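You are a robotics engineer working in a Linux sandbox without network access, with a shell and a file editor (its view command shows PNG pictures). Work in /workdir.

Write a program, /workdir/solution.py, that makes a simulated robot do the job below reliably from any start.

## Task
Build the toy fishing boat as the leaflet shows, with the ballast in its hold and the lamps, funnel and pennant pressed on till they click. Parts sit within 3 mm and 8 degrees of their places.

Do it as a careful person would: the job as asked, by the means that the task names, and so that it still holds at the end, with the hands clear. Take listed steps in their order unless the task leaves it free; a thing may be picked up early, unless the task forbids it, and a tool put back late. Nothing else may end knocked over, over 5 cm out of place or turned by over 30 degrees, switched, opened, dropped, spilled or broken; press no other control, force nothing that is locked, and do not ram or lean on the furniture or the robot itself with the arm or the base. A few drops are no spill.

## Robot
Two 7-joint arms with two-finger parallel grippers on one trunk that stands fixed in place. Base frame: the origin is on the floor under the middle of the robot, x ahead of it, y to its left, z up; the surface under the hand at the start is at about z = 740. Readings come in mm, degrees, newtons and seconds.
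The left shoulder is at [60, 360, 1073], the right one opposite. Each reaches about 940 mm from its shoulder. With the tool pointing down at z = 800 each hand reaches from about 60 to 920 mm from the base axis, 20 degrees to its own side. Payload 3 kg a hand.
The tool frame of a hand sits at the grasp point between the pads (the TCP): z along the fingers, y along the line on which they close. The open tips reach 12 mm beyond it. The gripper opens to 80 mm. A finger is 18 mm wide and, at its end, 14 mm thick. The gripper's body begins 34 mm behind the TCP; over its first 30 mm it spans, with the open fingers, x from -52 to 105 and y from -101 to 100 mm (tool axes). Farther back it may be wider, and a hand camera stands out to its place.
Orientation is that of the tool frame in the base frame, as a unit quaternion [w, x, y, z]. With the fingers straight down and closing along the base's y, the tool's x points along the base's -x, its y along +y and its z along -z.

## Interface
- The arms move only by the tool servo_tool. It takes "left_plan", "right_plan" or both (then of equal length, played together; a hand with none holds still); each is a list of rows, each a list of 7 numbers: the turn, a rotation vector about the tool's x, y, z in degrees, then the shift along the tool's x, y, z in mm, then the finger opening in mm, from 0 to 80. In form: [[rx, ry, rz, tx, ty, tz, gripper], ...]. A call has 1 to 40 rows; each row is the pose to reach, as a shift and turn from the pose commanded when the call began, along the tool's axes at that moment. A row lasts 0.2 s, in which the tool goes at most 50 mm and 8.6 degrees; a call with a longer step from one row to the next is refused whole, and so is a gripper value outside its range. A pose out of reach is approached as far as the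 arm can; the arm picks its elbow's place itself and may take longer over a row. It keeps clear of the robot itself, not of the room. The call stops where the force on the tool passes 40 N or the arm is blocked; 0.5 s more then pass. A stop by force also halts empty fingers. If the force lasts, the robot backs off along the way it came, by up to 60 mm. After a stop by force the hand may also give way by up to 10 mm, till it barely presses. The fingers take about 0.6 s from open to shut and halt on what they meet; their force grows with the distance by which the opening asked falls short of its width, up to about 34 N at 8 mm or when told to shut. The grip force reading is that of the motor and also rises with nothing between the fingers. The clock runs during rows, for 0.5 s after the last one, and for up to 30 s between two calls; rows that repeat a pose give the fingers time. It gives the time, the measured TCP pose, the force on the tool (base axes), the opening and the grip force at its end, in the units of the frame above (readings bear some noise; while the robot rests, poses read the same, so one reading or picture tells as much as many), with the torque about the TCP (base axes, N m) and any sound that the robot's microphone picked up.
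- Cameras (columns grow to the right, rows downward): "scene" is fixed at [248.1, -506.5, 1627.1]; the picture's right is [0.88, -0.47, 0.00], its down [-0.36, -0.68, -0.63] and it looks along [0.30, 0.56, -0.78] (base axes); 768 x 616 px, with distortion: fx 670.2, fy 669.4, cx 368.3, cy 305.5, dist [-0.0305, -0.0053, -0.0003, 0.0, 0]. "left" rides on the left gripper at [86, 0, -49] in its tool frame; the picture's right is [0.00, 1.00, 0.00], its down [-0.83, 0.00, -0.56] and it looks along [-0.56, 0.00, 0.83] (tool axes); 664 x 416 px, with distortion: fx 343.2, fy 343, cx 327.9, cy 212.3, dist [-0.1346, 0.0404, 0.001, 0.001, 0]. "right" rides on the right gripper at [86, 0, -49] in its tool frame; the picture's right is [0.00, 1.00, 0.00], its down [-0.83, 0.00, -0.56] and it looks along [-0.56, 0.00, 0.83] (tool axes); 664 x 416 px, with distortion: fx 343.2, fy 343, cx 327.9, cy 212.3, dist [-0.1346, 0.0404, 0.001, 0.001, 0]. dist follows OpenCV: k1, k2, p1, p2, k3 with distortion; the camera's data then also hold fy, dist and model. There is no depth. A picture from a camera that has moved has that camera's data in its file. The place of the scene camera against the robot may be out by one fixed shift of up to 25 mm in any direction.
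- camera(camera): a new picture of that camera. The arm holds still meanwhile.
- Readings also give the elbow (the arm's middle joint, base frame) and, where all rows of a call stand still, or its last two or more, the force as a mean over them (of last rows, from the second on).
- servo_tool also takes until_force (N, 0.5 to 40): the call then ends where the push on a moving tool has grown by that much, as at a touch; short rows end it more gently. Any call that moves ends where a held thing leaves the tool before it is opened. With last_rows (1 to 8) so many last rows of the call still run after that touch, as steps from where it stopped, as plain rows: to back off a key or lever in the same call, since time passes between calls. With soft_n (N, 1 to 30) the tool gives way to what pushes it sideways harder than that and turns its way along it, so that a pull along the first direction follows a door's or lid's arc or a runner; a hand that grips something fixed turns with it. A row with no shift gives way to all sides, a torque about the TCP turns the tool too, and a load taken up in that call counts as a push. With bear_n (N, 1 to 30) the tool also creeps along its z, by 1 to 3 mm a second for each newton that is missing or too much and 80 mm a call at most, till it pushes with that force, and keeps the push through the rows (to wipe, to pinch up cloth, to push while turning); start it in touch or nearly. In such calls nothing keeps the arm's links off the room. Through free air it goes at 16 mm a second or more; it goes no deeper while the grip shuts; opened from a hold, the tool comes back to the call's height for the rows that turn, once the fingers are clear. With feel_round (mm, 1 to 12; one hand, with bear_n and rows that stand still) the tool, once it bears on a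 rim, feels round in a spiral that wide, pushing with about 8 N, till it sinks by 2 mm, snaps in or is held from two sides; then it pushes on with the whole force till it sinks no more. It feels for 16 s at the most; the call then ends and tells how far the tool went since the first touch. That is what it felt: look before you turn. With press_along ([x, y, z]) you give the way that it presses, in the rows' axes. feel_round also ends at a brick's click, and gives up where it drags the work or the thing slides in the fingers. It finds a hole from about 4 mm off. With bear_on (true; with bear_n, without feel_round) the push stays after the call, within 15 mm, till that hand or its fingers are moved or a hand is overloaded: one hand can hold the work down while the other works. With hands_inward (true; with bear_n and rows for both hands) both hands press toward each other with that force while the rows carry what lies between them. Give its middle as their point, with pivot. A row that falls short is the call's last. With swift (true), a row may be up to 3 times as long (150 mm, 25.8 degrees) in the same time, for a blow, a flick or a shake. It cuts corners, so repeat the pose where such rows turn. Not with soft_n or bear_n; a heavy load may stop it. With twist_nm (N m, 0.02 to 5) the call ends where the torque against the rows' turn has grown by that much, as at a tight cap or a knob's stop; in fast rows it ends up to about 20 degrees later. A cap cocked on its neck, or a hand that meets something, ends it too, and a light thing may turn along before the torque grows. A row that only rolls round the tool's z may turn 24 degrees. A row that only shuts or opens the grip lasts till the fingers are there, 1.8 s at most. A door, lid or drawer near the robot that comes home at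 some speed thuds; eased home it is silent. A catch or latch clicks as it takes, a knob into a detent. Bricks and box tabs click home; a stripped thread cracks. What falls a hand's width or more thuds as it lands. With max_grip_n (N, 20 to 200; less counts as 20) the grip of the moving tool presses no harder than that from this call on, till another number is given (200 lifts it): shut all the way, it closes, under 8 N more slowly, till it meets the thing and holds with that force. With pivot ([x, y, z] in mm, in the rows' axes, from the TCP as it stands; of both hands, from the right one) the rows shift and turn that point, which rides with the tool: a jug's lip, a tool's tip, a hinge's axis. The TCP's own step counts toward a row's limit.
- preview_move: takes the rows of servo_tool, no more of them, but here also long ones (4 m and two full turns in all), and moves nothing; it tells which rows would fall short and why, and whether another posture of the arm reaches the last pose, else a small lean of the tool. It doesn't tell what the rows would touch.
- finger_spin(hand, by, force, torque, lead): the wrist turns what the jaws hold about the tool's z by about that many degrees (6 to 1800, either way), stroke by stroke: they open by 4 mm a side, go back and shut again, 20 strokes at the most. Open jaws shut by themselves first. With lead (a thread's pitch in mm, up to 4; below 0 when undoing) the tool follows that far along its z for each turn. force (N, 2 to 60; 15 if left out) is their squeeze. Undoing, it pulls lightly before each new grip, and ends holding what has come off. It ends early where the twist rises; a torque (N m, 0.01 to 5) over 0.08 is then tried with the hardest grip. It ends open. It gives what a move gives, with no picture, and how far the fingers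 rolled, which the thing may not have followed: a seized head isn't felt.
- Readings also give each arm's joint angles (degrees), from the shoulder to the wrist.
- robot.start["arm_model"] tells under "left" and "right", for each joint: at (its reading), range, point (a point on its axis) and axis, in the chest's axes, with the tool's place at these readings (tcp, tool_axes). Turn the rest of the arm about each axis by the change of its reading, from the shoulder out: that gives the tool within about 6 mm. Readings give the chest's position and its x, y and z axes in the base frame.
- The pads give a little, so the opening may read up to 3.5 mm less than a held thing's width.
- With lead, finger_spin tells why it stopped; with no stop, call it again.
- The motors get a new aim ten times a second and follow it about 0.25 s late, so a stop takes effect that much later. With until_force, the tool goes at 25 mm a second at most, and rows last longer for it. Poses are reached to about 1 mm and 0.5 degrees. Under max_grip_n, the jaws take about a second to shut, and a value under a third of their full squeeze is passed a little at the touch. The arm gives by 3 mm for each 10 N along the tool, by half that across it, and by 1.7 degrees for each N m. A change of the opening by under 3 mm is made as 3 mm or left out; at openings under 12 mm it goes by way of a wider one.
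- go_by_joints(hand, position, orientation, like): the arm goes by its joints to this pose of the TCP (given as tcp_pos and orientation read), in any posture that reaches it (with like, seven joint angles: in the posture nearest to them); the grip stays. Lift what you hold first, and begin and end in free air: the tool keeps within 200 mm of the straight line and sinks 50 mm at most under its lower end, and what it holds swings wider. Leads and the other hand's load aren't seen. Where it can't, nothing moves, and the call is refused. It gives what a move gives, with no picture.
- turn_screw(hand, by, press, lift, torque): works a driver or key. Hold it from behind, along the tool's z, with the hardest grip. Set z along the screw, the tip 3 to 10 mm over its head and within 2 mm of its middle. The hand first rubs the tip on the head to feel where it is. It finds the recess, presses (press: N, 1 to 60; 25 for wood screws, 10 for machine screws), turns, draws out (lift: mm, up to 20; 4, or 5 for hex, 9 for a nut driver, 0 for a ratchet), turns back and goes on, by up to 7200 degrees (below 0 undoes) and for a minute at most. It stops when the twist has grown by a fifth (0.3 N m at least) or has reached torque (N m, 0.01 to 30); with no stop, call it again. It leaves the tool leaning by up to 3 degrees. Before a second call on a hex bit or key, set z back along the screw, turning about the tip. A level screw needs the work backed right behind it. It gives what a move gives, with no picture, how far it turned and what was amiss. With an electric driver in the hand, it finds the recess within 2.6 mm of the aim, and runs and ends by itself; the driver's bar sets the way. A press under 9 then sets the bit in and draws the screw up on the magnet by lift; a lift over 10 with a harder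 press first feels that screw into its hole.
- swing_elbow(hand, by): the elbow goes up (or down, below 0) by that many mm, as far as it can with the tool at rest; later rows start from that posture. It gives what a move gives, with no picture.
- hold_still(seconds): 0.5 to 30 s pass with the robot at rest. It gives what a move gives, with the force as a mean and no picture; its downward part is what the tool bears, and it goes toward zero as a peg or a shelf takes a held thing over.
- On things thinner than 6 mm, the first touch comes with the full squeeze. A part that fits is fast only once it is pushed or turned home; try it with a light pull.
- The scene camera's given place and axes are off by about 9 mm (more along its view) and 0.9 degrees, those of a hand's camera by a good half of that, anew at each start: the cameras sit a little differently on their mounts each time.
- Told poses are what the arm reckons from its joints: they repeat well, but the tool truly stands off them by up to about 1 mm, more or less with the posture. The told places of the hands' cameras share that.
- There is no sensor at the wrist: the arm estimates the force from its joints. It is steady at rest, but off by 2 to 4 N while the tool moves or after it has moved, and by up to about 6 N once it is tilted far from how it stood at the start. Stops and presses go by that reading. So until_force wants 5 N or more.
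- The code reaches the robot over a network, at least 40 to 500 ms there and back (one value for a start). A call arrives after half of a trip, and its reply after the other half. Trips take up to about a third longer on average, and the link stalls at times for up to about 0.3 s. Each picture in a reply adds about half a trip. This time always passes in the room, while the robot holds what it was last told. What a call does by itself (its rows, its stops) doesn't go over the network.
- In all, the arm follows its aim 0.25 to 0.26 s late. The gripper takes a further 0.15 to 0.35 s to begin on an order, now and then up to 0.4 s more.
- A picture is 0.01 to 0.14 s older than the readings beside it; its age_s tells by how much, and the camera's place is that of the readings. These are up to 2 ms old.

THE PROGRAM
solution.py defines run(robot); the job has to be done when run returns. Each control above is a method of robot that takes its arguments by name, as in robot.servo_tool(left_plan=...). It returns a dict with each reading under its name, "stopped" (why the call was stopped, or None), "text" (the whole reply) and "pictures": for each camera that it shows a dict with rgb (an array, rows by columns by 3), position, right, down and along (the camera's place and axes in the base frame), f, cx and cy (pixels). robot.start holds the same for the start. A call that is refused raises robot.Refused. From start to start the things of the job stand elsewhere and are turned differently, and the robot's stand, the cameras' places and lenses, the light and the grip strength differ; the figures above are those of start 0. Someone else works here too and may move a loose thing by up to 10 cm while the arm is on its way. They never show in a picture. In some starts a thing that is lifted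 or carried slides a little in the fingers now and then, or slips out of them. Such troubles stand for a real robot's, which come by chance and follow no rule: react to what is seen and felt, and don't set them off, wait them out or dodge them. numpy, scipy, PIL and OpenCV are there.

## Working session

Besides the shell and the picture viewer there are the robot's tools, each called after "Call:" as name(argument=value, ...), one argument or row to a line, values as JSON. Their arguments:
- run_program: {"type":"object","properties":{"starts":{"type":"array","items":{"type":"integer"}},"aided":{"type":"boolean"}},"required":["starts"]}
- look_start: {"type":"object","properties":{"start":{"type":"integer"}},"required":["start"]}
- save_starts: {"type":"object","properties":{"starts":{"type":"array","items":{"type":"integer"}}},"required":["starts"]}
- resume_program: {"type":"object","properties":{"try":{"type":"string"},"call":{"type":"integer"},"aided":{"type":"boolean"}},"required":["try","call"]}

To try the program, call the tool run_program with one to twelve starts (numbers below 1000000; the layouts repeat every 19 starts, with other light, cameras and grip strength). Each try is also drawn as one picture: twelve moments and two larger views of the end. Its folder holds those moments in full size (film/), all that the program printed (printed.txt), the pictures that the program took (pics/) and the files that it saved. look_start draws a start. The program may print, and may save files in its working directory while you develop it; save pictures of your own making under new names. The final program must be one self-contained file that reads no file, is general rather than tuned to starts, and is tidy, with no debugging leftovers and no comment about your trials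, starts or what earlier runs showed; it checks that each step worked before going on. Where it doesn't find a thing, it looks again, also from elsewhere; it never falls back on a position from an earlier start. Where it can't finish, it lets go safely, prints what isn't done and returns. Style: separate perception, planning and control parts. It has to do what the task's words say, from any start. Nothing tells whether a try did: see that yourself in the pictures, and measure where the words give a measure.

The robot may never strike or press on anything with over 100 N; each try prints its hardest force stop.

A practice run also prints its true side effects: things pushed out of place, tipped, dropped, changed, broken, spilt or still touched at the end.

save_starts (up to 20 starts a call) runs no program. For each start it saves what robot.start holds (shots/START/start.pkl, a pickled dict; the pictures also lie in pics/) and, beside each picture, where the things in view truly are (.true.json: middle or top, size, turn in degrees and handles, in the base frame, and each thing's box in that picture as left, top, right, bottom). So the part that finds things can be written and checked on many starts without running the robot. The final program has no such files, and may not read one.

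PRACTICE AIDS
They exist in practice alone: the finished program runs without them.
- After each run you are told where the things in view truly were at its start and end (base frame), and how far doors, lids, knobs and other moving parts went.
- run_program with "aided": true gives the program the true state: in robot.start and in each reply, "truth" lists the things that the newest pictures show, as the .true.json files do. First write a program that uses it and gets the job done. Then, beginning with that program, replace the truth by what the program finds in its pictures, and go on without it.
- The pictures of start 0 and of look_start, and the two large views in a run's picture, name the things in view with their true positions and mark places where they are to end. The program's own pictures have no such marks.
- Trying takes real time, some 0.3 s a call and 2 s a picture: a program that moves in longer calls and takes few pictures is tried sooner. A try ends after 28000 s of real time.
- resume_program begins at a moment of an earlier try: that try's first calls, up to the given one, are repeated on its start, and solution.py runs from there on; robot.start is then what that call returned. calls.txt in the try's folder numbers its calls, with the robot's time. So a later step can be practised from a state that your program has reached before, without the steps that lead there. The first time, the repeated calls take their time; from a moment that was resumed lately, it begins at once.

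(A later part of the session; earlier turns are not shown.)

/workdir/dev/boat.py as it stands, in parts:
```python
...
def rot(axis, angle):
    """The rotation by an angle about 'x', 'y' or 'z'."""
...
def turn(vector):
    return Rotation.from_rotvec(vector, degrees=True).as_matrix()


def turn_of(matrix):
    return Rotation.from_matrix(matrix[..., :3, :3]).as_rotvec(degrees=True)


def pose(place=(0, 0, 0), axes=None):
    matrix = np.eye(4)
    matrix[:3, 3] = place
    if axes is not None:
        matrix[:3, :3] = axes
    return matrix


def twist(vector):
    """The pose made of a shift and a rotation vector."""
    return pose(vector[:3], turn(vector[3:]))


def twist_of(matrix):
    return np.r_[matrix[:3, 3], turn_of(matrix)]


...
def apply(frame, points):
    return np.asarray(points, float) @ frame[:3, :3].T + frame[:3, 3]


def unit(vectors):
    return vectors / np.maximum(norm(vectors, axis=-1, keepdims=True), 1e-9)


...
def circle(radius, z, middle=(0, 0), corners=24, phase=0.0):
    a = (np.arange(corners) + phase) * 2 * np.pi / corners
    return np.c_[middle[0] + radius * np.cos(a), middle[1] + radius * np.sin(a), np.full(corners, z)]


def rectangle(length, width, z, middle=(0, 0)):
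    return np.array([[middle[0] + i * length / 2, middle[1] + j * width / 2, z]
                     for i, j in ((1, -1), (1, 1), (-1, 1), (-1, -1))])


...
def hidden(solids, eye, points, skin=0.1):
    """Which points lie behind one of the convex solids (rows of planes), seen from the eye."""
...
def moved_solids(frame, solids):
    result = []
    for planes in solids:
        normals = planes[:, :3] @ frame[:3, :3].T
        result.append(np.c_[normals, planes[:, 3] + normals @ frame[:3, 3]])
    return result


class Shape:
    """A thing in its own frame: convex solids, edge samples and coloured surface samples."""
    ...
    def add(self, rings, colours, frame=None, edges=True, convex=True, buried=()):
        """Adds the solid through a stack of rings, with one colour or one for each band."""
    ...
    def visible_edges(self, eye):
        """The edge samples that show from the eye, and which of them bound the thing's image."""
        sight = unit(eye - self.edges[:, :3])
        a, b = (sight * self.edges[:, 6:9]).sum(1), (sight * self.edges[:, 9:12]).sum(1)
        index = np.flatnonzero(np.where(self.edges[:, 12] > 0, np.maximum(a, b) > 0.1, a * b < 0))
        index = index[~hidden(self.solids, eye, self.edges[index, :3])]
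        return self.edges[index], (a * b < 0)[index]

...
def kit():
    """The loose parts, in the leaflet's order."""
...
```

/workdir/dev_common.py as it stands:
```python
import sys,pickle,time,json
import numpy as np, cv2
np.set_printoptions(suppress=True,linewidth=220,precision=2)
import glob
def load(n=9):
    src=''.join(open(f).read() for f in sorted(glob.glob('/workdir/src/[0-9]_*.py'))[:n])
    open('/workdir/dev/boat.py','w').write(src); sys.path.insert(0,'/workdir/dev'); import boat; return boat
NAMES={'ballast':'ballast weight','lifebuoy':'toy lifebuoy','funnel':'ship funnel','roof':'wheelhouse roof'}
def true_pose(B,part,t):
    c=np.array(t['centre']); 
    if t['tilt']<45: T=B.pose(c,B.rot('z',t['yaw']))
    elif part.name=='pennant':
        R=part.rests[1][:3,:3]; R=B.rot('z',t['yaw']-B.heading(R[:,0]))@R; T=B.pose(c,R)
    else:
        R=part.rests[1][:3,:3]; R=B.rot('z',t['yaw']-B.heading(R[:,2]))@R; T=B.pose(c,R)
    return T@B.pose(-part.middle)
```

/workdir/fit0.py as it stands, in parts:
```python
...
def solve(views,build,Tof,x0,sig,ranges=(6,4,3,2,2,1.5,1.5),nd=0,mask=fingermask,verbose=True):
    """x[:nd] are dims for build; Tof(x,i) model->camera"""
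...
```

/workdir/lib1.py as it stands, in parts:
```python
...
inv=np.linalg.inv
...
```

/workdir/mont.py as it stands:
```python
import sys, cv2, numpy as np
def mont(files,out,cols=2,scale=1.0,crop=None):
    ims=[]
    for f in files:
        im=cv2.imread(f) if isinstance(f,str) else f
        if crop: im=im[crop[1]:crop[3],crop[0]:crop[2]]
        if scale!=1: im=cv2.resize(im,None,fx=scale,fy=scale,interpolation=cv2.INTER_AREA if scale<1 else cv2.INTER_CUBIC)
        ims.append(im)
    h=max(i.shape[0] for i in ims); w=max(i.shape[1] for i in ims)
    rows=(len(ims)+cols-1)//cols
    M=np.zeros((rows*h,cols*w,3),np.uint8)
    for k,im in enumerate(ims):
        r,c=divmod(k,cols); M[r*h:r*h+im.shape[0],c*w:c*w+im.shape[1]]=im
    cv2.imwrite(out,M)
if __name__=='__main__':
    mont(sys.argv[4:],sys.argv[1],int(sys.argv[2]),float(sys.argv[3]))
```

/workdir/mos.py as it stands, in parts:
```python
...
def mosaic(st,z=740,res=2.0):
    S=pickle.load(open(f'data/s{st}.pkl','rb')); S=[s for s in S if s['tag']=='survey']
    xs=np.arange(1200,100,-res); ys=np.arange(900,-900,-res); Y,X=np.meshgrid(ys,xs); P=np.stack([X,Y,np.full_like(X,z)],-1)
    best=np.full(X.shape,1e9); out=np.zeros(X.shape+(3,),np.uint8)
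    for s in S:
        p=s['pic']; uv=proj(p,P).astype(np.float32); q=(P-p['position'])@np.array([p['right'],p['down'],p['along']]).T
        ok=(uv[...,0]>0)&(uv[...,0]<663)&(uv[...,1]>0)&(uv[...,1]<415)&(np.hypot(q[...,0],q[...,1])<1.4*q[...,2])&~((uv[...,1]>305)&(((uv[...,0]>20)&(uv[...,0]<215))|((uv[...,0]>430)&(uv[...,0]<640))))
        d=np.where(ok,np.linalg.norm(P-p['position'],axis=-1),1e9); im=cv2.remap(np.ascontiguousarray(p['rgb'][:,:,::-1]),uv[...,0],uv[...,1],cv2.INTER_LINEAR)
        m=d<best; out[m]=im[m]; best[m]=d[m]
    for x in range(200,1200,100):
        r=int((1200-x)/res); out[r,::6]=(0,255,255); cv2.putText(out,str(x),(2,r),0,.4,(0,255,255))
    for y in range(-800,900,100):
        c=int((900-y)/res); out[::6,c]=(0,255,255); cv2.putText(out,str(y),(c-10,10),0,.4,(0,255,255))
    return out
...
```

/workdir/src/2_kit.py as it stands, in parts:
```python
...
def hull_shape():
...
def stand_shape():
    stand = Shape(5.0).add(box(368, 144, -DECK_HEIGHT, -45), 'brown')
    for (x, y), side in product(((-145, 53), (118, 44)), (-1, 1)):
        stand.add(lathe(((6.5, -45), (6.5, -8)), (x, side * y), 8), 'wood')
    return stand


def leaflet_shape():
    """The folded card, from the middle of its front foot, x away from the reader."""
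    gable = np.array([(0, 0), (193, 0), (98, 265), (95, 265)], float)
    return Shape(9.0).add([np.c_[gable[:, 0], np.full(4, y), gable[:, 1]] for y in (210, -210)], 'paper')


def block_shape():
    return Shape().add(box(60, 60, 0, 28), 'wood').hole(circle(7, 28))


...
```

View /workdir/v/a.png

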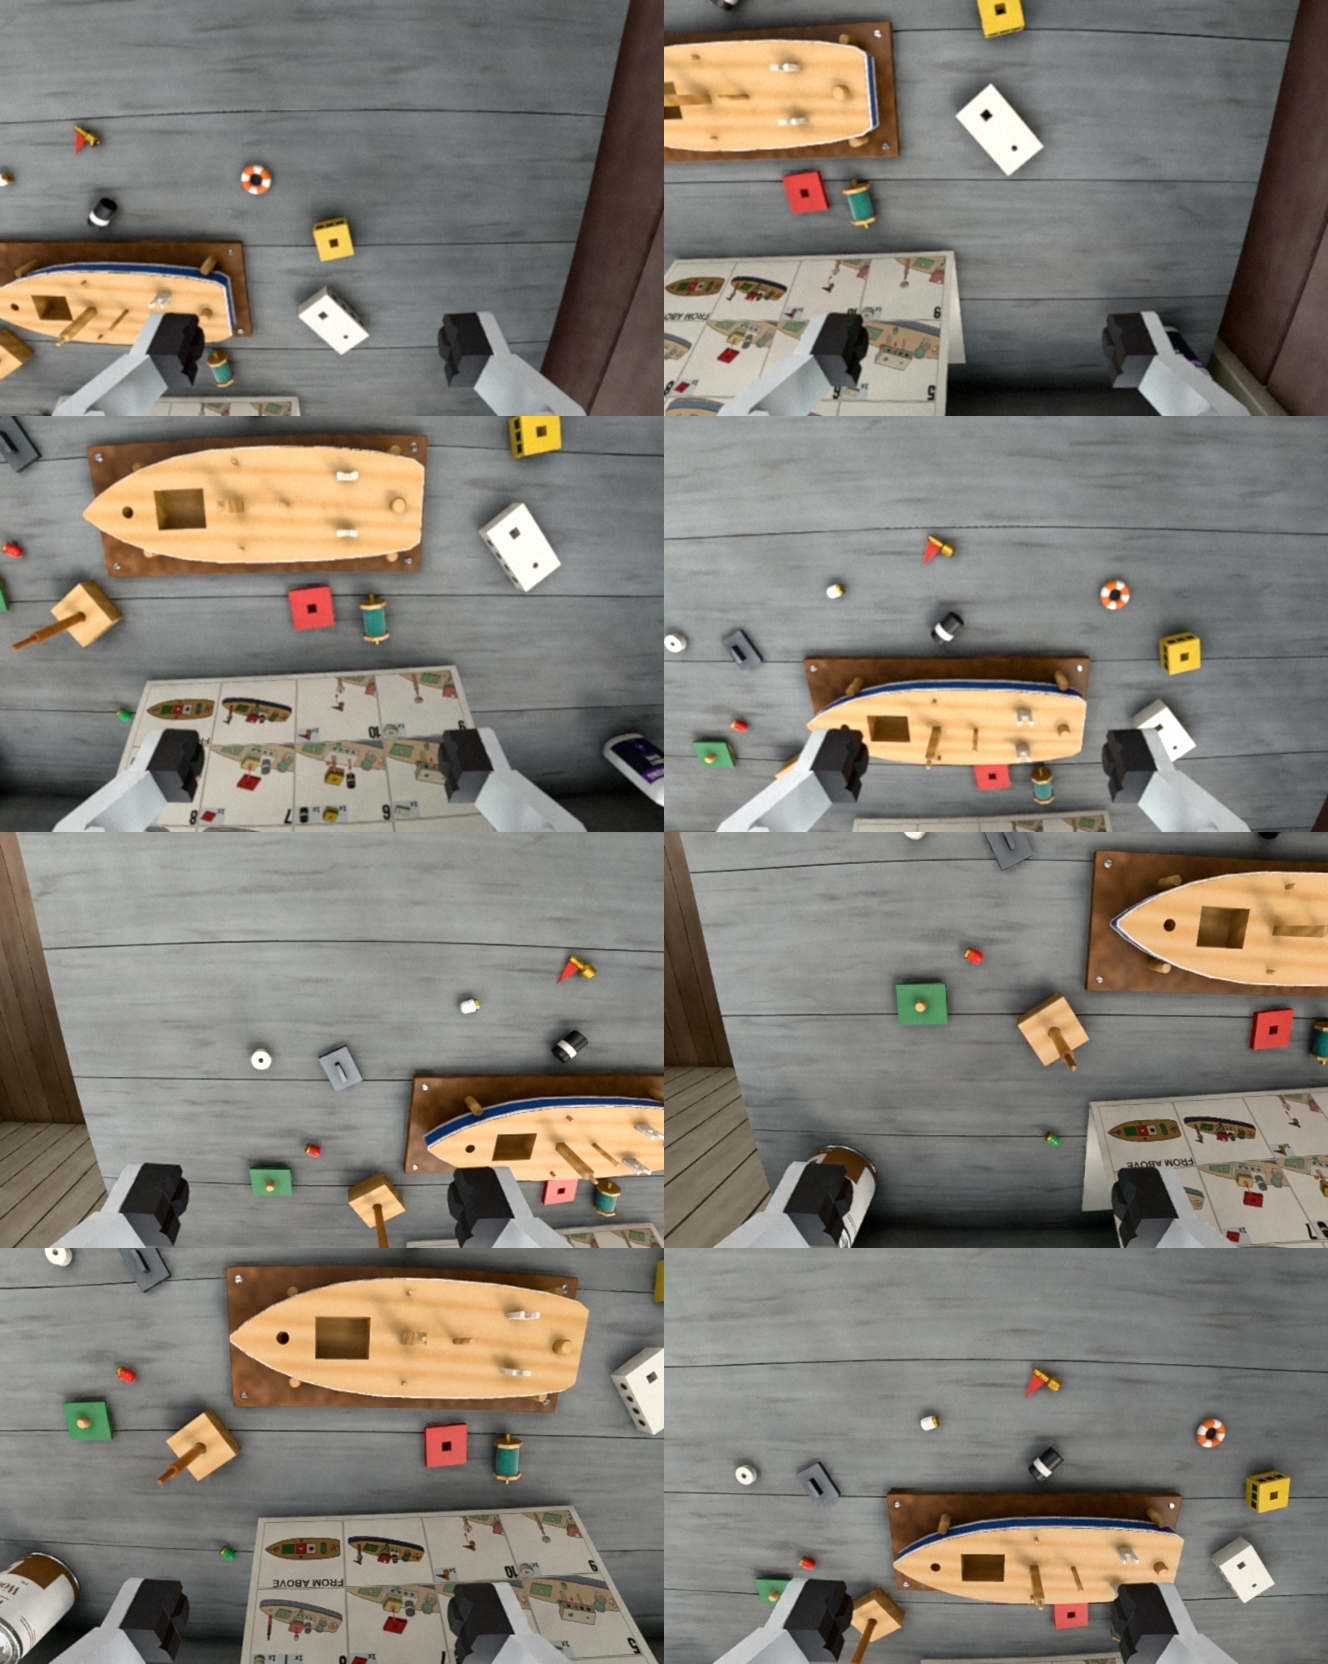

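```bash
cd /workdir && cat > src/3_perception.py <<'EOF'
# ======================================================================================
# Perception
# ======================================================================================

HULL, STAND, LEAFLET, BLOCK = hull_shape(), stand_shape(), leaflet_shape(), block_shape()
PALETTE = {}


def finger_shape(opening):
    """Both fingers in the tool's frame."""
    fingers = Shape(50.0)
    for side in (-1, 1):
        def section(inner, outer, z):
            return rectangle(19, outer - inner, z, (0, side * (opening + inner + outer) / 2))
        fingers.add([section(0, 15, -9), section(0, 15, 12.5)], 'black', edges=False)
        fingers.add([section(14, 38, -40), section(0, 17, -9)], 'white', edges=False)
    return fingers


@dataclass(eq=False)
class Camera:
    """A hand camera: its told place on the tool, and how far it truly sits off that."""
    mount: np.ndarray
    error: np.ndarray = field(default_factory=lambda: np.zeros(6))

    @staticmethod
    def told(picture):
        u, _, vt = np.linalg.svd(np.array([picture['right'], picture['down'], picture['along']]).T)
        return pose(picture['position'], u @ vt)


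class View:
    """A hand camera's picture, with the means to look up points of the room in it."""

    def __init__(self, picture, camera, opening):
        self.camera, self.told = camera, Camera.told(picture)
        self.tool = self.told @ inv(camera.mount)
        self.rgb = np.asarray(picture['rgb'], np.uint8)
        self.size = np.array(self.rgb.shape[1::-1])
        self.focus = np.array([picture['f'], picture.get('fy', picture['f'])])
        self.centre = np.array([picture['cx'], picture['cy']])
        self.lens = picture.get('dist', (0, 0, 0, 0, 0))
        self.fingers = moved_solids(self.tool, finger_shape(opening).solids)
        self.light = cv2.GaussianBlur(255 * (self.rgb.astype(np.float32) / 255) ** 2.2, (0, 0), 0.6)

    @property
    def frame(self):
        return self.told @ twist(self.camera.error)

    @property
    def eye(self):
        return self.frame[:3, 3]

    def project(self, local):
        """The pixels of points in the camera's frame, and which of them are in the picture."""
        depth = np.maximum(local[..., 2], 1)
        x, y = local[..., 0] / depth, local[..., 1] / depth
        r2 = np.minimum(x * x + y * y, 4)
        k1, k2, p1, p2, k3 = self.lens
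        scale = 1 + r2 * (k1 + r2 * (k2 + r2 * k3))
        bent = np.stack([x * scale + 2 * p1 * x * y + p2 * (r2 + 2 * x * x),
                         y * scale + p1 * (r2 + 2 * y * y) + 2 * p2 * x * y], -1)
        pixels = bent * self.focus + self.centre
        return pixels, (depth > 20) & (r2 < 2.3) & (pixels > 4).all(-1) & (pixels < self.size - 5).all(-1)

    def pixels(self, points, blockers=None):
        """The pixels of points in the room, and which of them show."""
        pixels, shown = self.project(apply(inv(self.frame), points))
        if blockers is not None:
            shown[shown] = ~hidden(self.fingers + blockers, self.eye, points[shown], -1.0)
        return pixels, shown

    def nearest_edges(self, pixels, normals, reach, wooden):
        """How far along each normal the likeliest edge lies, in pixels, and how distinct it is."""
        steps = np.arange(-reach - 1, reach + 1.01, 0.5)
        lines = pixels[:, None] + normals[:, None] * steps[:, None]
        beside = (normals[:, ::-1] * [1, -1])[:, None]
        profile = sum(cv2.remap(self.light, (lines + k * beside).astype(np.float32), None, cv2.INTER_CUBIC,
                                borderMode=cv2.BORDER_REPLICATE) for k in (-1, 0, 1)) / 3
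        red, blue = profile[wooden, :, :1], profile[wooden, :, 2:]
        profile[wooden] = np.maximum(red - blue, 0.15 * red)
        slope = norm(profile[:, 2:] - profile[:, :-2], axis=2)
        contrast = slope / (2.2 * ((abs(profile[:, 1:-1]).max(2) + 3) / 255) ** 0.545)
        distinct = np.where(contrast > 5, contrast / (contrast + 15), 0)[:, 1:-1]
        peaks = (slope[:, 1:-1] >= slope[:, :-2]) & (slope[:, 1:-1] > slope[:, 2:])
        merit = peaks * distinct * np.exp(-(steps[2:-2] / reach) ** 2)
        rows, best = np.arange(len(pixels)), merit.argmax(1)
        a, b, c = (slope[rows, best + k] for k in range(3))
        fraction = np.clip(0.5 * (a - c) / np.minimum(a - 2 * b + c, -1e-6), -0.5, 0.5)
        return steps[best + 2] + fraction / 2, (peaks * distinct)[rows, best]


def edge_evidence(view, frame, shape, placed, blockers, reach):
    """For the shape's edges that show: points, pixels per mm of shift, pixels to go, weights."""
    edges, _ = shape.visible_edges(apply(inv(placed), frame[:3, 3]))
    points = apply(placed, edges[:, :3])
    local = apply(inv(frame), points)
    pixels, shown = view.project(local)
    shown[shown] = ~hidden(view.fingers + blockers, frame[:3, 3], points[shown], -1.0)
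    if not shown.any():
        return np.zeros((0, 3)), np.zeros((0, 3)), np.zeros(0), np.zeros(0)
    edges, points, local, pixels = edges[shown], points[shown], local[shown], pixels[shown]
    slopes = np.stack([(view.project(local + 0.01 * axis)[0] - pixels) / 0.01 for axis in frame[:3, :3]], -1)
    along = np.einsum('nij,nj->ni', slopes, edges[:, 3:6] @ placed[:3, :3].T)
    normals = unit(along)[:, ::-1] * [1, -1]
    offsets, weights = view.nearest_edges(pixels, normals, reach, edges[:, 13] > 0)
    seen_length = np.minimum(norm(along, axis=1) * shape.spacing / 2, 1)
    return points, np.einsum('ni,nij->nj', normals, slopes), offsets, weights * seen_length


def leverage(points, slopes, frame):
    """How a shift and turn in the frame's axes moves the points across their edges."""
    return np.c_[slopes @ frame[:3, :3], np.radians(np.cross(points - frame[:3, 3], slopes) @ frame[:3, :3])]


def fit(shape, start, views, spread, blockers=(), pivot=None, reaches=(5, 3, 2, 1.5), calibrate=False):
    """Moves the shape till its edges lie on those of the pictures.

    spread tells how far it may shift and turn in the pivot's axes. With calibrate, the cameras' errors are
    fitted too. Gives the pose and the share of its edges that were found.
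    """
    pivot = pose(start[:3, 3]) if pivot is None else pivot
    cameras = list(dict.fromkeys(view.camera for view in views)) if calibrate else []
    spreads = np.array([spread] + [(5, 5, 5, 0.6, 0.6, 0.6)] * len(cameras)
                       + [(0.3, 0.3, 0.3, 0.04, 0.04, 0.04) if len(views) > 2 else (0.05,) * 3 + (0.01,) * 3] * len(views))
    state = np.array([np.zeros(6)] + [camera.error for camera in cameras] + [np.zeros(6)] * len(views))
    stiffness, first_view, found = 1 / spreads.ravel() ** 2, 1 + len(cameras), 0.0
    for reach in reaches:
        placed = pivot @ twist(state[0]) @ inv(pivot) @ start
        rows, gaps, weights = [], [], []
        for i, view in enumerate(views):
            frame = view.frame @ twist(state[first_view + i])
            points, slopes, gap, weight = edge_evidence(view, frame, shape, placed, list(blockers), reach)
            row = np.zeros((len(points),) + state.shape)
            row[:, 0] = leverage(points, slopes, pose(state[0, :3] @ pivot[:3, :3].T) @ pivot)
            row[:, first_view + i] = -leverage(points, slopes, frame)
            if calibrate:
                row[:, 1 + cameras.index(view.camera)] = row[:, first_view + i]
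            rows.append(row.reshape(len(points), state.size)), gaps.append(gap), weights.append(weight)
        rows, gaps, weights = np.concatenate(rows), np.concatenate(gaps), np.concatenate(weights)
        if len(gaps) < 8:
            return placed, 0.0
        step = np.zeros(state.size)
        for softness in (0.6, 0.4, 0.3, 0.25, 0.25):
            trust = weights / (1 + ((gaps - rows @ step) / (softness * reach)) ** 2) ** 2
            step = np.linalg.solve(rows.T @ (rows * trust[:, None]) + np.diag(stiffness),
                                   rows.T @ (trust * gaps) - stiffness * state.ravel())
        state += step.reshape(state.shape)
        for camera, error in zip(cameras, state[1:]):
            camera.error = error.copy()
        found = np.mean((abs(gaps - rows @ step) < 0.8) & (weights > 0))
    return pivot @ twist(state[0]) @ inv(pivot) @ start, found


EOF
cat >> dev_common.py <<'EOF'

def views_of(B,S,start,cams=None):
    st=pickle.load(open(f'/workdir/shots/{start}/start.pkl','rb'))
    from scipy.spatial.transform import Rotation as Rot
    if cams is None:
        cams={}
        for s in('left','right'):
            q=st[s+'_orientation']; T=B.pose(st[s+'_tcp_pos'],Rot.from_quat([q[1],q[2],q[3],q[0]]).as_matrix())
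            cams[s]=B.Camera(np.linalg.inv(T)@B.Camera.told(st['pictures'][s]))
    return [B.View(s['pic'],cams[s['side']],s['o'][s['side']+'_width']) for s in S],cams
def overlay(B,v,items,scale=2,crop=None,pad=15,gam=1.0):
    U=[]
    for shape,T in items:
        e,_=shape.visible_edges(B.apply(np.linalg.inv(T),v.eye)); uv,ok=v.pixels(B.apply(T,e[:,:3]),[]); U.append(uv[ok])
    uv=np.concatenate(U)
    if crop is None and len(uv): crop=(int(max(0,uv[:,0].min()-pad)),int(max(0,uv[:,1].min()-pad)),int(min(664,uv[:,0].max()+pad)),int(min(416,uv[:,1].max()+pad)))
    if crop is None or crop=='all': crop=(0,0,664,416)
    im=(255*(v.rgb[crop[1]:crop[3],crop[0]:crop[2],::-1]/255)**gam).astype(np.uint8)
    im=cv2.resize(im,None,fx=scale,fy=scale,interpolation=cv2.INTER_CUBIC if scale>1 else cv2.INTER_AREA)
    for p in (uv-crop[:2]+.5)*scale-.5: cv2.circle(im,(int(p[0]*16),int(p[1]*16)),12,(255,0,255),-1,cv2.LINE_AA,4)
    return im
EOF
cat > t1.py <<'EOF'
from dev_common import *
B=load()
out={}
for st in range(19):
    S=pickle.load(open(f'data/s{st}.pkl','rb')); V,cams=views_of(B,S,st)
    t={x['name']:x for s in S for x in s['truth']}
    h=B.pose(np.r_[t['toy hull']['centre'][:2],797],B.rot('z',t['toy hull']['yaw']))
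    t0=time.time()
    H,f=B.fit(B.HULL,h,V,(5,5,1,.1,.1,2),reaches=(14,8,5,3,2,1.5,1.5),calibrate=True)
    d=np.array([np.array(s['o'][s['side']+'_tcp_pos'])-v.tool[:3,3] for s,v in zip(S,V)])
    print(st,round(time.time()-t0,1),B.twist_of(np.linalg.inv(h)@H),round(f,2),cams['left'].error,cams['right'].error,abs(d).max(0))
    out[st]=(H,cams['left'].error,cams['right'].error)
print(cams['left'].mount.round(4))
pickle.dump(out,open('dev/cal.pkl','wb'))
EOF
python3 t1.py
```

```text
0 1.2 [ 0.15  0.2   0.57 -0.06 -0.03  0.04] 0.78 [ 0.09 -2.76 -1.61 -0.21 -0.13  0.  ] [ 2.53  0.12  1.93 -0.11  0.3  -0.4 ] [0.9  1.36 0.72]
1 1.5 [ 0.97 -0.3  -0.23 -0.05 -0.06  0.01] 0.8 [ -1.52  -5.27 -12.27  -0.25   0.38   0.02] [-2.21  3.72 -2.9   0.02 -0.53  0.29] [1.84 1.8  1.06]
2 1.2 [-0.58  0.03  1.51 -0.06  0.06  0.14] 0.81 [ 7.25  6.61 -3.66  0.31  0.27 -0.35] [ 0.87  3.73 -0.98  0.45  0.25  0.06] [1.6  1.89 0.48]
3 1.2 [ 0.24 -0.37 -0.56 -0.06 -0.05 -0.05] 0.84 [  3.02  -1.81 -11.55  -0.27  -0.08   0.21] [ 3.31 -3.04  0.09  0.07 -0.26 -0.38] [1.75 1.16 0.44]
4 1.0 [-1.    0.52 -0.22  0.01 -0.01  0.09] 0.83 [ 0.16  3.88 11.51 -0.57 -0.17 -0.22] [-0.55  0.67  0.34 -0.12 -0.17 -0.34] [1.51 0.82 0.77]
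5 1.1 [ 0.47 -0.22  0.57 -0.04  0.02  0.07] 0.8 [-2.29 -2.45 -6.09 -0.48  0.13 -0.03] [-0.08  4.32  1.8   0.11 -0.34 -0.22] [1.23 2.33 0.44]
6 1.7 [-0.46  0.03 -1.16  0.01 -0.05 -0.  ] 0.84 [-2.53 -2.86  0.48  0.26 -0.35  0.08] [ -0.47   0.1  -12.59  -0.32  -0.51   0.61] [1.5  1.88 0.4 ]
7 1.7 [-0.47  0.53  0.6  -0.03 -0.    0.03] 0.82 [ 3.7  -3.28  8.23  0.04  0.02 -0.27] [-2.81 -0.1   2.73  0.15 -0.45 -0.17] [1.77 1.84 0.8 ]
8 1.4 [-0.73 -0.17 -0.45 -0.05 -0.06  0.1 ] 0.8 [ 2.79  1.7  -7.34  0.11  0.07  0.3 ] [ 1.93  1.28  2.76  0.26 -0.4   0.19] [1.77 2.08 1.19]
9 1.2 [-0.06 -0.29 -0.28 -0.06  0.04 -0.  ] 0.79 [-1.21 -4.56 -5.73 -0.27  0.02  0.03] [ 3.37  1.82  5.74 -0.46 -0.43 -0.25] [2.28 1.32 0.75]
10 1.1 [-0.73  0.56  0.57  0.03 -0.    0.07] 0.85 [ 5.    4.29  8.42  0.64 -0.17 -0.32] [ 3.04 -1.25 -1.92  0.28  0.22 -0.46] [2.11 1.4  0.72]
11 1.2 [0.02 1.14 1.75 0.01 0.01 0.02] 0.82 [ 2.08 -1.09 -2.35  0.28  0.    0.1 ] [-0.51  0.25 -5.61 -0.26  0.81 -0.11] [1.68 2.04 0.65]
12 1.0 [-0.42  0.04  0.59 -0.1   0.    0.06] 0.85 [-4.15 -1.95  0.33 -0.31  0.05 -0.14] [-2.15  7.87 -3.62  0.11  0.41 -0.1 ] [0.76 1.97 0.51]
13 1.0 [ 0.04 -0.34  0.55 -0.   -0.02  0.07] 0.83 [ 5.07  1.82  5.57 -0.05 -0.33  0.15] [-1.45  5.79 -0.53  0.06  0.42  0.57] [1.86 1.74 0.84]
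14 1.0 [-0.81 -0.52 -0.33 -0.08 -0.03  0.1 ] 0.83 [ 0.53 -1.84  6.68  0.16  0.09 -0.24] [ 5.23 -1.22 -7.24  0.31  0.65 -0.1 ] [1.9  1.71 0.67]
15 1.1 [ 1.18  0.02  0.29 -0.06 -0.06 -0.05] 0.84 [-1.6   1.58  2.1   0.09  0.06  0.05] [-1.5  -1.95  5.19  0.34  0.09 -0.16] [1.83 1.62 1.02]
16 1.4 [ 0.74 -0.11  0.07 -0.05 -0.01 -0.04] 0.85 [ 1.85 -7.35 -1.22 -0.   -0.05 -0.05] [-5.48  1.33  4.89 -0.16 -0.21 -0.13] [2.11 2.23 0.84]
17 1.4 [-0.12 -1.4  -0.68 -0.15 -0.02  0.07] 0.81 [ 0.   -1.   -3.76 -0.18  0.08 -0.27] [ 1.51  1.47 -3.77 -0.39 -0.4   0.19] [2.01 1.88 0.65]
18 1.4 [ 0.29  0.08  0.25 -0.07 -0.03  0.01] 0.82 [-0.17 -1.42 -3.67  0.38  0.39  0.09] [-0.21  2.49  5.57 -0.13  0.16 -0.22] [1.4  1.7  0.66]
[[  0.    -0.83  -0.56  85.3 ]
 [  1.     0.     0.    -0.5 ]
 [  0.    -0.56   0.83 -48.6 ]
 [  0.     0.     0.     1.  ]]
```

```bash
cd /workdir && cat > t2.py <<'EOF'
from dev_common import *
from scipy.spatial.transform import Rotation as Rot
B=load()
for st in (18,2):
    S=pickle.load(open(f'data/s{st}.pkl','rb')); V,cams=views_of(B,S,st)
    print(cams['left'].mount[:3,3],cams['right'].mount[:3,3])
    for s,v in zip(S,V):
        o=s['o']; q=o[s['side']+'_orientation']; T=B.pose(o[s['side']+'_tcp_pos'],Rot.from_quat([q[1],q[2],q[3],q[0]]).as_matrix())
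        M=np.linalg.inv(T)@v.told
        print(s['side'],s['tag'],M[:3,3],B.turn_of(np.linalg.inv(v.camera.mount)@M),s['pic']['age_s'],T[:3,3]-v.tool[:3,3])
EOF
python3 t2.py; cat start0/pics/000_left.json
```

```text
[ 85.3  -0.5 -48.6] [ 86.    -0.83 -48.5 ]
left survey [ 85.39   0.09 -48.68] [-0.09 -0.1   0.07] 0.023 [-0.04 -0.38 -0.22]
left survey [ 85.11  -0.07 -48.59] [ 0.09 -0.02  0.  ] 0.023 [-0.07 -0.4   0.17]
left survey [ 85.22  -0.27 -48.98] [ 0.07  0.01 -0.04] 0.049 [-0.1  -0.28 -0.26]
left survey [ 84.96  -0.37 -48.72] [ 0.02 -0.04  0.08] 0.043 [-0.34 -0.01 -0.01]
left cal [ 85.3   -0.25 -49.03] [-0.15 -0.12 -0.06] 0.032 [-0.13 -0.1  -0.66]
left cal [ 85.52  -0.59 -48.68] [0.06 0.   0.02] 0.032 [0.11 0.26 0.06]
left cal [ 85.5    0.63 -48.8 ] [-0.07 -0.06  0.01] 0.029 [-1.04 -0.14 -0.31]
left cal [ 86.5   -0.18 -48.45] [0.02 0.09 0.09] 0.021 [-1.2   0.17 -0.45]
left cal [ 85.44   0.36 -48.47] [-0.02 -0.01  0.07] 0.022 [-0.8  -0.    0.02]
left cal [ 85.14   0.09 -49.07] [ 0.01 -0.02  0.06] 0.037 [-0.48 -0.31 -0.4 ]
right survey [ 86.42  -0.98 -48.72] [ 0.02  0.02 -0.15] 0.051 [ 0.38 -0.   -0.29]
right survey [ 85.96  -0.43 -47.97] [-0.12 -0.04  0.02] 0.021 [-0.05 -0.33  0.37]
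right survey [ 86.2   -1.2  -48.11] [-0.09  0.09 -0.03] 0.036 [0.19 0.22 0.21]
right survey [ 85.63  -1.   -48.7 ] [ 0.12  0.04 -0.01] 0.033 [-0.27  0.1   0.04]
right cal [ 86.39  -0.72 -48.75] [-0.04  0.11 -0.04] 0.022 [ 0.35 -0.31 -0.32]
right cal [ 85.78  -0.17 -48.29] [-0.01  0.05 -0.  ] 0.029 [-0.71 -0.34  0.16]
right cal [ 86.49   0.31 -48.67] [0.1  0.03 0.01] 0.04 [ 1.18  0.58 -0.01]
right cal [ 85.61   0.9  -48.32] [-0.06  0.05  0.03] 0.031 [0.64 1.7  0.28]
right cal [ 86.24   0.53 -48.09] [ 0.07  0.07 -0.07] 0.022 [1.4  0.78 0.31]
right cal [ 86.49  -0.7  -48.27] [ 0.04  0.03 -0.08] 0.024 [0.62 0.09 0.14]
[ 86.     0.82 -48.13] [ 85.1   -0.93 -48.33]
left survey [ 86.14   1.09 -48.38] [0.04 0.01 0.03] 0.03 [ 0.12 -0.26 -0.22]
left survey [ 85.86   0.66 -48.29] [0.08 0.08 0.07] 0.045 [-0.08  0.09 -0.03]
left survey [ 85.85   0.68 -48.31] [0.04 0.03 0.01] 0.025 [-0.15  0.11 -0.09]
left survey [ 85.61   0.47 -47.86] [0.01 0.13 0.17] 0.04 [-0.29  0.28  0.37]
left cal [ 86.3    0.96 -48.29] [-0.06  0.04  0.07] 0.037 [ 0.25 -0.15 -0.24]
left cal [ 85.02   0.56 -48.26] [ 0.11 -0.02 -0.  ] 0.035 [-0.82 -0.42 -0.13]
left cal [ 86.98   0.25 -48.31] [ 0.02 -0.02 -0.01] 0.045 [ 0.59 -1.   -0.16]
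left cal [ 86.71  -0.53 -48.06] [0.07 0.02 0.1 ] 0.027 [-0.49 -1.52 -0.24]
left cal [ 87.     0.05 -47.8 ] [0.1  0.05 0.08] 0.032 [ 0.54 -1.29 -0.13]
left cal [ 86.26   0.95 -48.44] [0.01 0.02 0.19] 0.046 [ 0.16 -0.1  -0.37]
right survey [ 84.69  -0.59 -48.76] [ 0.02 -0.01  0.04] 0.048 [-0.49 -0.29 -0.29]
right survey [ 85.1   -0.27 -48.77] [-0.03 -0.07 -0.01] 0.035 [-0.15 -0.55 -0.46]
right survey [ 84.89  -0.71 -48.4 ] [0.13 0.04 0.03] 0.026 [-0.07 -0.26  0.14]
right survey [ 84.73  -0.96 -48.56] [-0.   -0.01  0.1 ] 0.036 [-0.43  0.12 -0.13]
right cal [ 84.9  -0.6 -48.8] [-0.01  0.04  0.11] 0.03 [-0.21 -0.31 -0.48]
right cal [ 84.93   0.08 -48.1 ] [-0.02  0.05  0.04] 0.028 [-0.9  -0.59  0.16]
right cal [ 86.6   -0.64 -48.6 ] [ 0.05 -0.02  0.04] 0.025 [ 0.24  1.54 -0.19]
right cal [ 86.86   0.76 -47.49] [-0.03 -0.05  0.02] 0.03 [-1.6   1.89 -0.19]
right cal [ 86.5   -0.61 -48.1 ] [0.02 0.04 0.11] 0.026 [ 0.05  1.39 -0.48]
right cal [ 85.77  -1.13 -48.54] [-0.04  0.04  0.03] 0.04 [ 0.39  0.41 -0.42]
{"position": [396.5, 339.5, 1090.9], "right": [0.0004, 1.0, -0.0007], "down": [0.827, 0.0, 0.5622], "along": [0.5622, -0.0007, -0.827], "f": 343.2, "cx": 327.9, "cy": 212.3, "fy": 343.0, "dist": [-0.1346, 0.0404, 0.001, 0.001, 0], "model": "radial", "age_s": 0.043}
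```

```bash
cd /workdir && cat > t2.py <<'EOF'
from dev_common import *
from scipy.spatial.transform import Rotation as Rot
B=load()
MM=[];RR=[]
for st in range(19):
    S=pickle.load(open(f'data/s{st}.pkl','rb'))
    for side in('left','right'):
        A=[];b=[]
        for s in S:
            if s['side']!=side: continue
            o=s['o']; q=o[side+'_orientation']; R=Rot.from_quat([q[1],q[2],q[3],q[0]]).as_matrix()
            C=B.Camera.told(s['pic']); RR.append(R.T@C[:3,:3])
            A.append(np.c_[R,np.eye(3)]); b.append(C[:3,3]-o[side+'_tcp_pos'])
        A=np.vstack(A);b=np.concatenate(b); x=np.linalg.lstsq(A,b,rcond=None)[0]; MM.append(x[:3])
        if st<6: print(st,side,x,(A@x-b).reshape(-1,3).std(0))
print(np.mean(MM,0),np.std(MM,0)); print(np.array2string(np.mean(RR,0),precision=5))
EOF
python3 t2.py
```

```text
0 left [ 85.85   0.07 -48.58  -0.     0.67  -0.05] [0.14 0.2  0.23]
0 right [ 86.02   0.03 -49.01   0.71  -0.39  -0.41] [0.17 0.13 0.12]
1 left [ 85.88  -0.06 -48.81   0.68  -0.51  -0.18] [0.17 0.16 0.18]
1 right [ 85.99   0.02 -48.75  -1.01  -0.83  -0.47] [0.08 0.27 0.17]
2 left [ 86.07   0.04 -47.86   0.24   0.79   0.41] [0.19 0.19 0.19]
2 right [ 85.9    0.14 -48.59   0.94  -0.78  -0.18] [0.19 0.19 0.2 ]
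3 left [ 85.93  -0.09 -48.87   0.12  -0.61  -0.15] [0.19 0.17 0.25]
3 right [ 85.99   0.1  -48.84  -0.89  -0.    -0.35] [0.11 0.22 0.18]
4 left [ 85.94   0.12 -48.92  -0.52   0.27  -0.21] [0.08 0.13 0.34]
4 right [ 85.86   0.08 -48.78   0.47   0.37  -0.15] [0.16 0.18 0.16]
5 left [ 85.91   0.08 -48.78   0.79   0.41  -0.29] [0.23 0.16 0.22]
5 right [ 85.88   0.   -49.25   0.35  -1.16  -0.73] [0.19 0.17 0.25]
[ 85.93  -0.   -48.74] [0.23 0.07 0.4 ]
[[-0.00009 -0.82688 -0.56237]
 [ 1.      -0.00002 -0.00014]
 [ 0.0001  -0.56237  0.82688]]
```

```bash
cd /workdir && python3 - <<'EOF'
import re
s=open('src/3_perception.py').read()
s=s.replace('''    """A hand camera: its told place on the tool, and how far it truly sits off that."""
    mount: np.ndarray
    error: np.ndarray = field(default_factory=lambda: np.zeros(6))

    @staticmethod
    def told(picture):
        u, _, vt = np.linalg.svd(np.array([picture['right'], picture['down'], picture['along']]).T)
        return pose(picture['position'], u @ vt)
''','''    """How far a hand camera truly sits off its told place: a shift and a turn."""
    error: np.ndarray = field(default_factory=lambda: np.zeros(6))
''')
s=s.replace('''        self.camera, self.told = camera, Camera.told(picture)
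        self.tool = self.told @ inv(camera.mount)
''','''        u, _, vt = np.linalg.svd(np.array([picture['right'], picture['down'], picture['along']]).T)
        self.camera, self.told = camera, pose(picture['position'], u @ vt)
        self.tool = self.told @ inv(CAMERA_MOUNT)
''')
s=s.replace("PALETTE = {}","CAMERA_MOUNT = pose((85.9, 0, -48.8), rot('y', -34.22) @ rot('z', 90))\nPALETTE = {}")
open('src/3_perception.py','w').write(s)
s=open('dev_common.py').read()
a=s.index("    st=pickle.load(open(f'/workdir/shots"); b=s.index("    return [B.View")
s=s[:a]+"""    if cams is None:
        cal=pickle.load(open('/workdir/dev/cal.pkl','rb'))[start]
        cams={'left':B.Camera(cal[1]),'right':B.Camera(cal[2])}
"""+s[b:]
open('dev_common.py','w').write(s)
EOF
cat > t3.py <<'EOF'
from dev_common import *
from mont import mont
B=load(); K=B.kit(); cal=pickle.load(open('dev/cal.pkl','rb')); print(B.CAMERA_MOUNT.round(5))
P={}; E={p.name:[] for p in K}
for st in range(19):
    S=pickle.load(open(f'data/s{st}.pkl','rb')); V,cams=views_of(B,S,st); H=cal[st][0]
    t={x['name']:x for s in S for x in s['truth']}
    if st==0: print({k:(v['centre'],v['size'],v['yaw'],v['tilt']) for k,v in t.items()})
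    bl=B.moved_solids(H,B.HULL.solids[:4]); P[st]={}
    for p in K:
        T=true_pose(B,p,t[NAMES.get(p.name,p.name)])
        vs=sorted([v for v in V if v.pixels(T[None,:3,3],bl)[1][0]],key=lambda v:np.linalg.norm(v.eye-T[:3,3]))[:5]
        F,f=B.fit(p.shape,T,vs,(2,2,1,.1,.1,4),bl,reaches=(3,2,1.5)); P[st][p.name]=F
        E[p.name].append(np.r_[B.apply(F,p.middle)-B.apply(T,p.middle),B.turn_of(F@np.linalg.inv(T))[2],f])
    P[st]['truth']=t
    if st==3:
        mont([overlay(B,V[i],[(p.shape,P[st][p.name]) for p in K]+[(B.HULL,H),(B.STAND,H),(B.finger_shape(S[i]['o'][S[i]['side']+'_width']),V[i].tool)],1.5,'all') for i in (3,9,11,16)],'v/a.png',2)
for k,e in E.items(): print(k,np.mean(e,0),np.std(e,0),np.min(np.array(e)[:,-1]).round(2))
pickle.dump(P,open('dev/poses.pkl','wb'))
EOF
python3 t3.py
```

```text
[[  0.    -0.83  -0.56  85.9 ]
 [  1.     0.     0.     0.  ]
 [  0.    -0.56   0.83 -48.8 ]
 [  0.     0.     0.     1.  ]]
{'ballast weight': ([717.0, -320.0, 750.0], [50.0, 38.0, 20.0], 56.0, 0), 'hatch cover': ([543.0, -148.0, 751.0], [58.0, 48.0, 23.0], 68.0, 0), 'deck house': ([468.0, 300.0, 752.0], [90.0, 52.0, 24.0], 79.0, 0), 'wheelhouse': ([679.0, 399.0, 753.0], [42.0, 42.0, 26.0], 76.0, 0), 'wheelhouse roof': ([468.0, 108.0, 744.0], [50.0, 50.0, 9.0], -25.0, 0), 'net drum': ([700.0, 325.0, 755.0], [30.0, 64.0, 30.0], 121.0, 0), 'toy lifebuoy': ([784.0, 209.0, 745.0], [36.0, 36.0, 10.0], 125.0, 0), 'mast': ([660.0, -197.0, 809.0], [12.0, 12.0, 122.0], -61.0, 0), 'lookout tub': ([453.0, -150.0, 747.0], [24.0, 24.0, 14.0], -123.0, 0), 'roof lamp': ([381.0, 26.0, 747.0], [14.0, 14.0, 20.0], 42.0, 91), 'port lamp': ([576.0, -337.0, 747.0], [14.0, 14.0, 20.0], 30.0, 91), 'starboard lamp': ([738.0, -99.0, 747.0], [14.0, 14.0, 20.0], 138.0, 91), 'ship funnel':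 ([805.0, 288.0, 752.0], [24.0, 24.0, 38.0], 45.0, 90), 'pennant': ([576.0, -271.0, 745.0], [42.0, 15.0, 35.0], 109.0, 99), 'toy hull': ([610.0, 100.0, 809.0], [350.0, 110.0, 113.0], -90.0, 0), 'leaflet': ([943.0, 104.0, 873.0], [420.0, 193.0, 265.0], -90.0, 0), 'mast block': ([660.0, -197.0, 754.0], [60.0, 60.0, 28.0], -61.0, 0), 'wood stain tin': ([960.0, -420.0, 799.0], [108.0, 108.0, 118.0], -78.0, 0)}
ballast [ 0.22 -0.03 -0.02 -0.06  0.82] [0.7  0.63 0.53 0.37 0.07] 0.63
starboard lamp [ 0.28 -0.05  0.02  0.17  0.62] [0.67 0.57 0.32 0.78 0.1 ] 0.43
port lamp [-0.2   0.21  0.11  0.06  0.58] [0.66 0.66 0.36 0.9  0.06] 0.47
hatch cover [ 0.26 -0.66  0.43 -0.08  0.67] [0.69 0.82 0.43 0.31 0.06] 0.55
net drum [ 0.11 -0.2   0.05  0.06  0.78] [0.81 0.64 0.48 0.33 0.05] 0.67
lifebuoy [ 0.33  0.08 -0.24 -0.22  0.74] [0.77 0.61 0.66 0.17 0.13] 0.46
deck house [ 0.12 -0.21 -0.58  0.04  0.87] [0.76 0.49 0.84 0.28 0.07] 0.69
funnel [-0.15 -0.15 -0.24  0.11  0.72] [0.74 0.57 0.55 0.51 0.1 ] 0.48
wheelhouse [-0.01 -0.15 -0.34 -0.11  0.81] [0.71 0.58 0.57 0.3  0.04] 0.75
roof [ 0.23  0.02 -0.01  0.11  0.71] [0.71 0.76 0.65 0.25 0.11] 0.53
roof lamp [-0.03 -0.13 -0.03  0.02  0.63] [0.75 0.61 0.26 0.88 0.09] 0.49
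mast [ 0.19 -0.23 -0.34 -0.07  0.63] [0.78 0.61 0.37 0.32 0.08] 0.48
lookout tub [ 0.22 -0.06 -0.36 -0.04  0.78] [0.86 0.78 0.66 0.14 0.06] 0.64
pennant [ 0.46  0.04 -0.   -0.01  0.57] [0.81 0.79 0.31 1.84 0.07] 0.45
```

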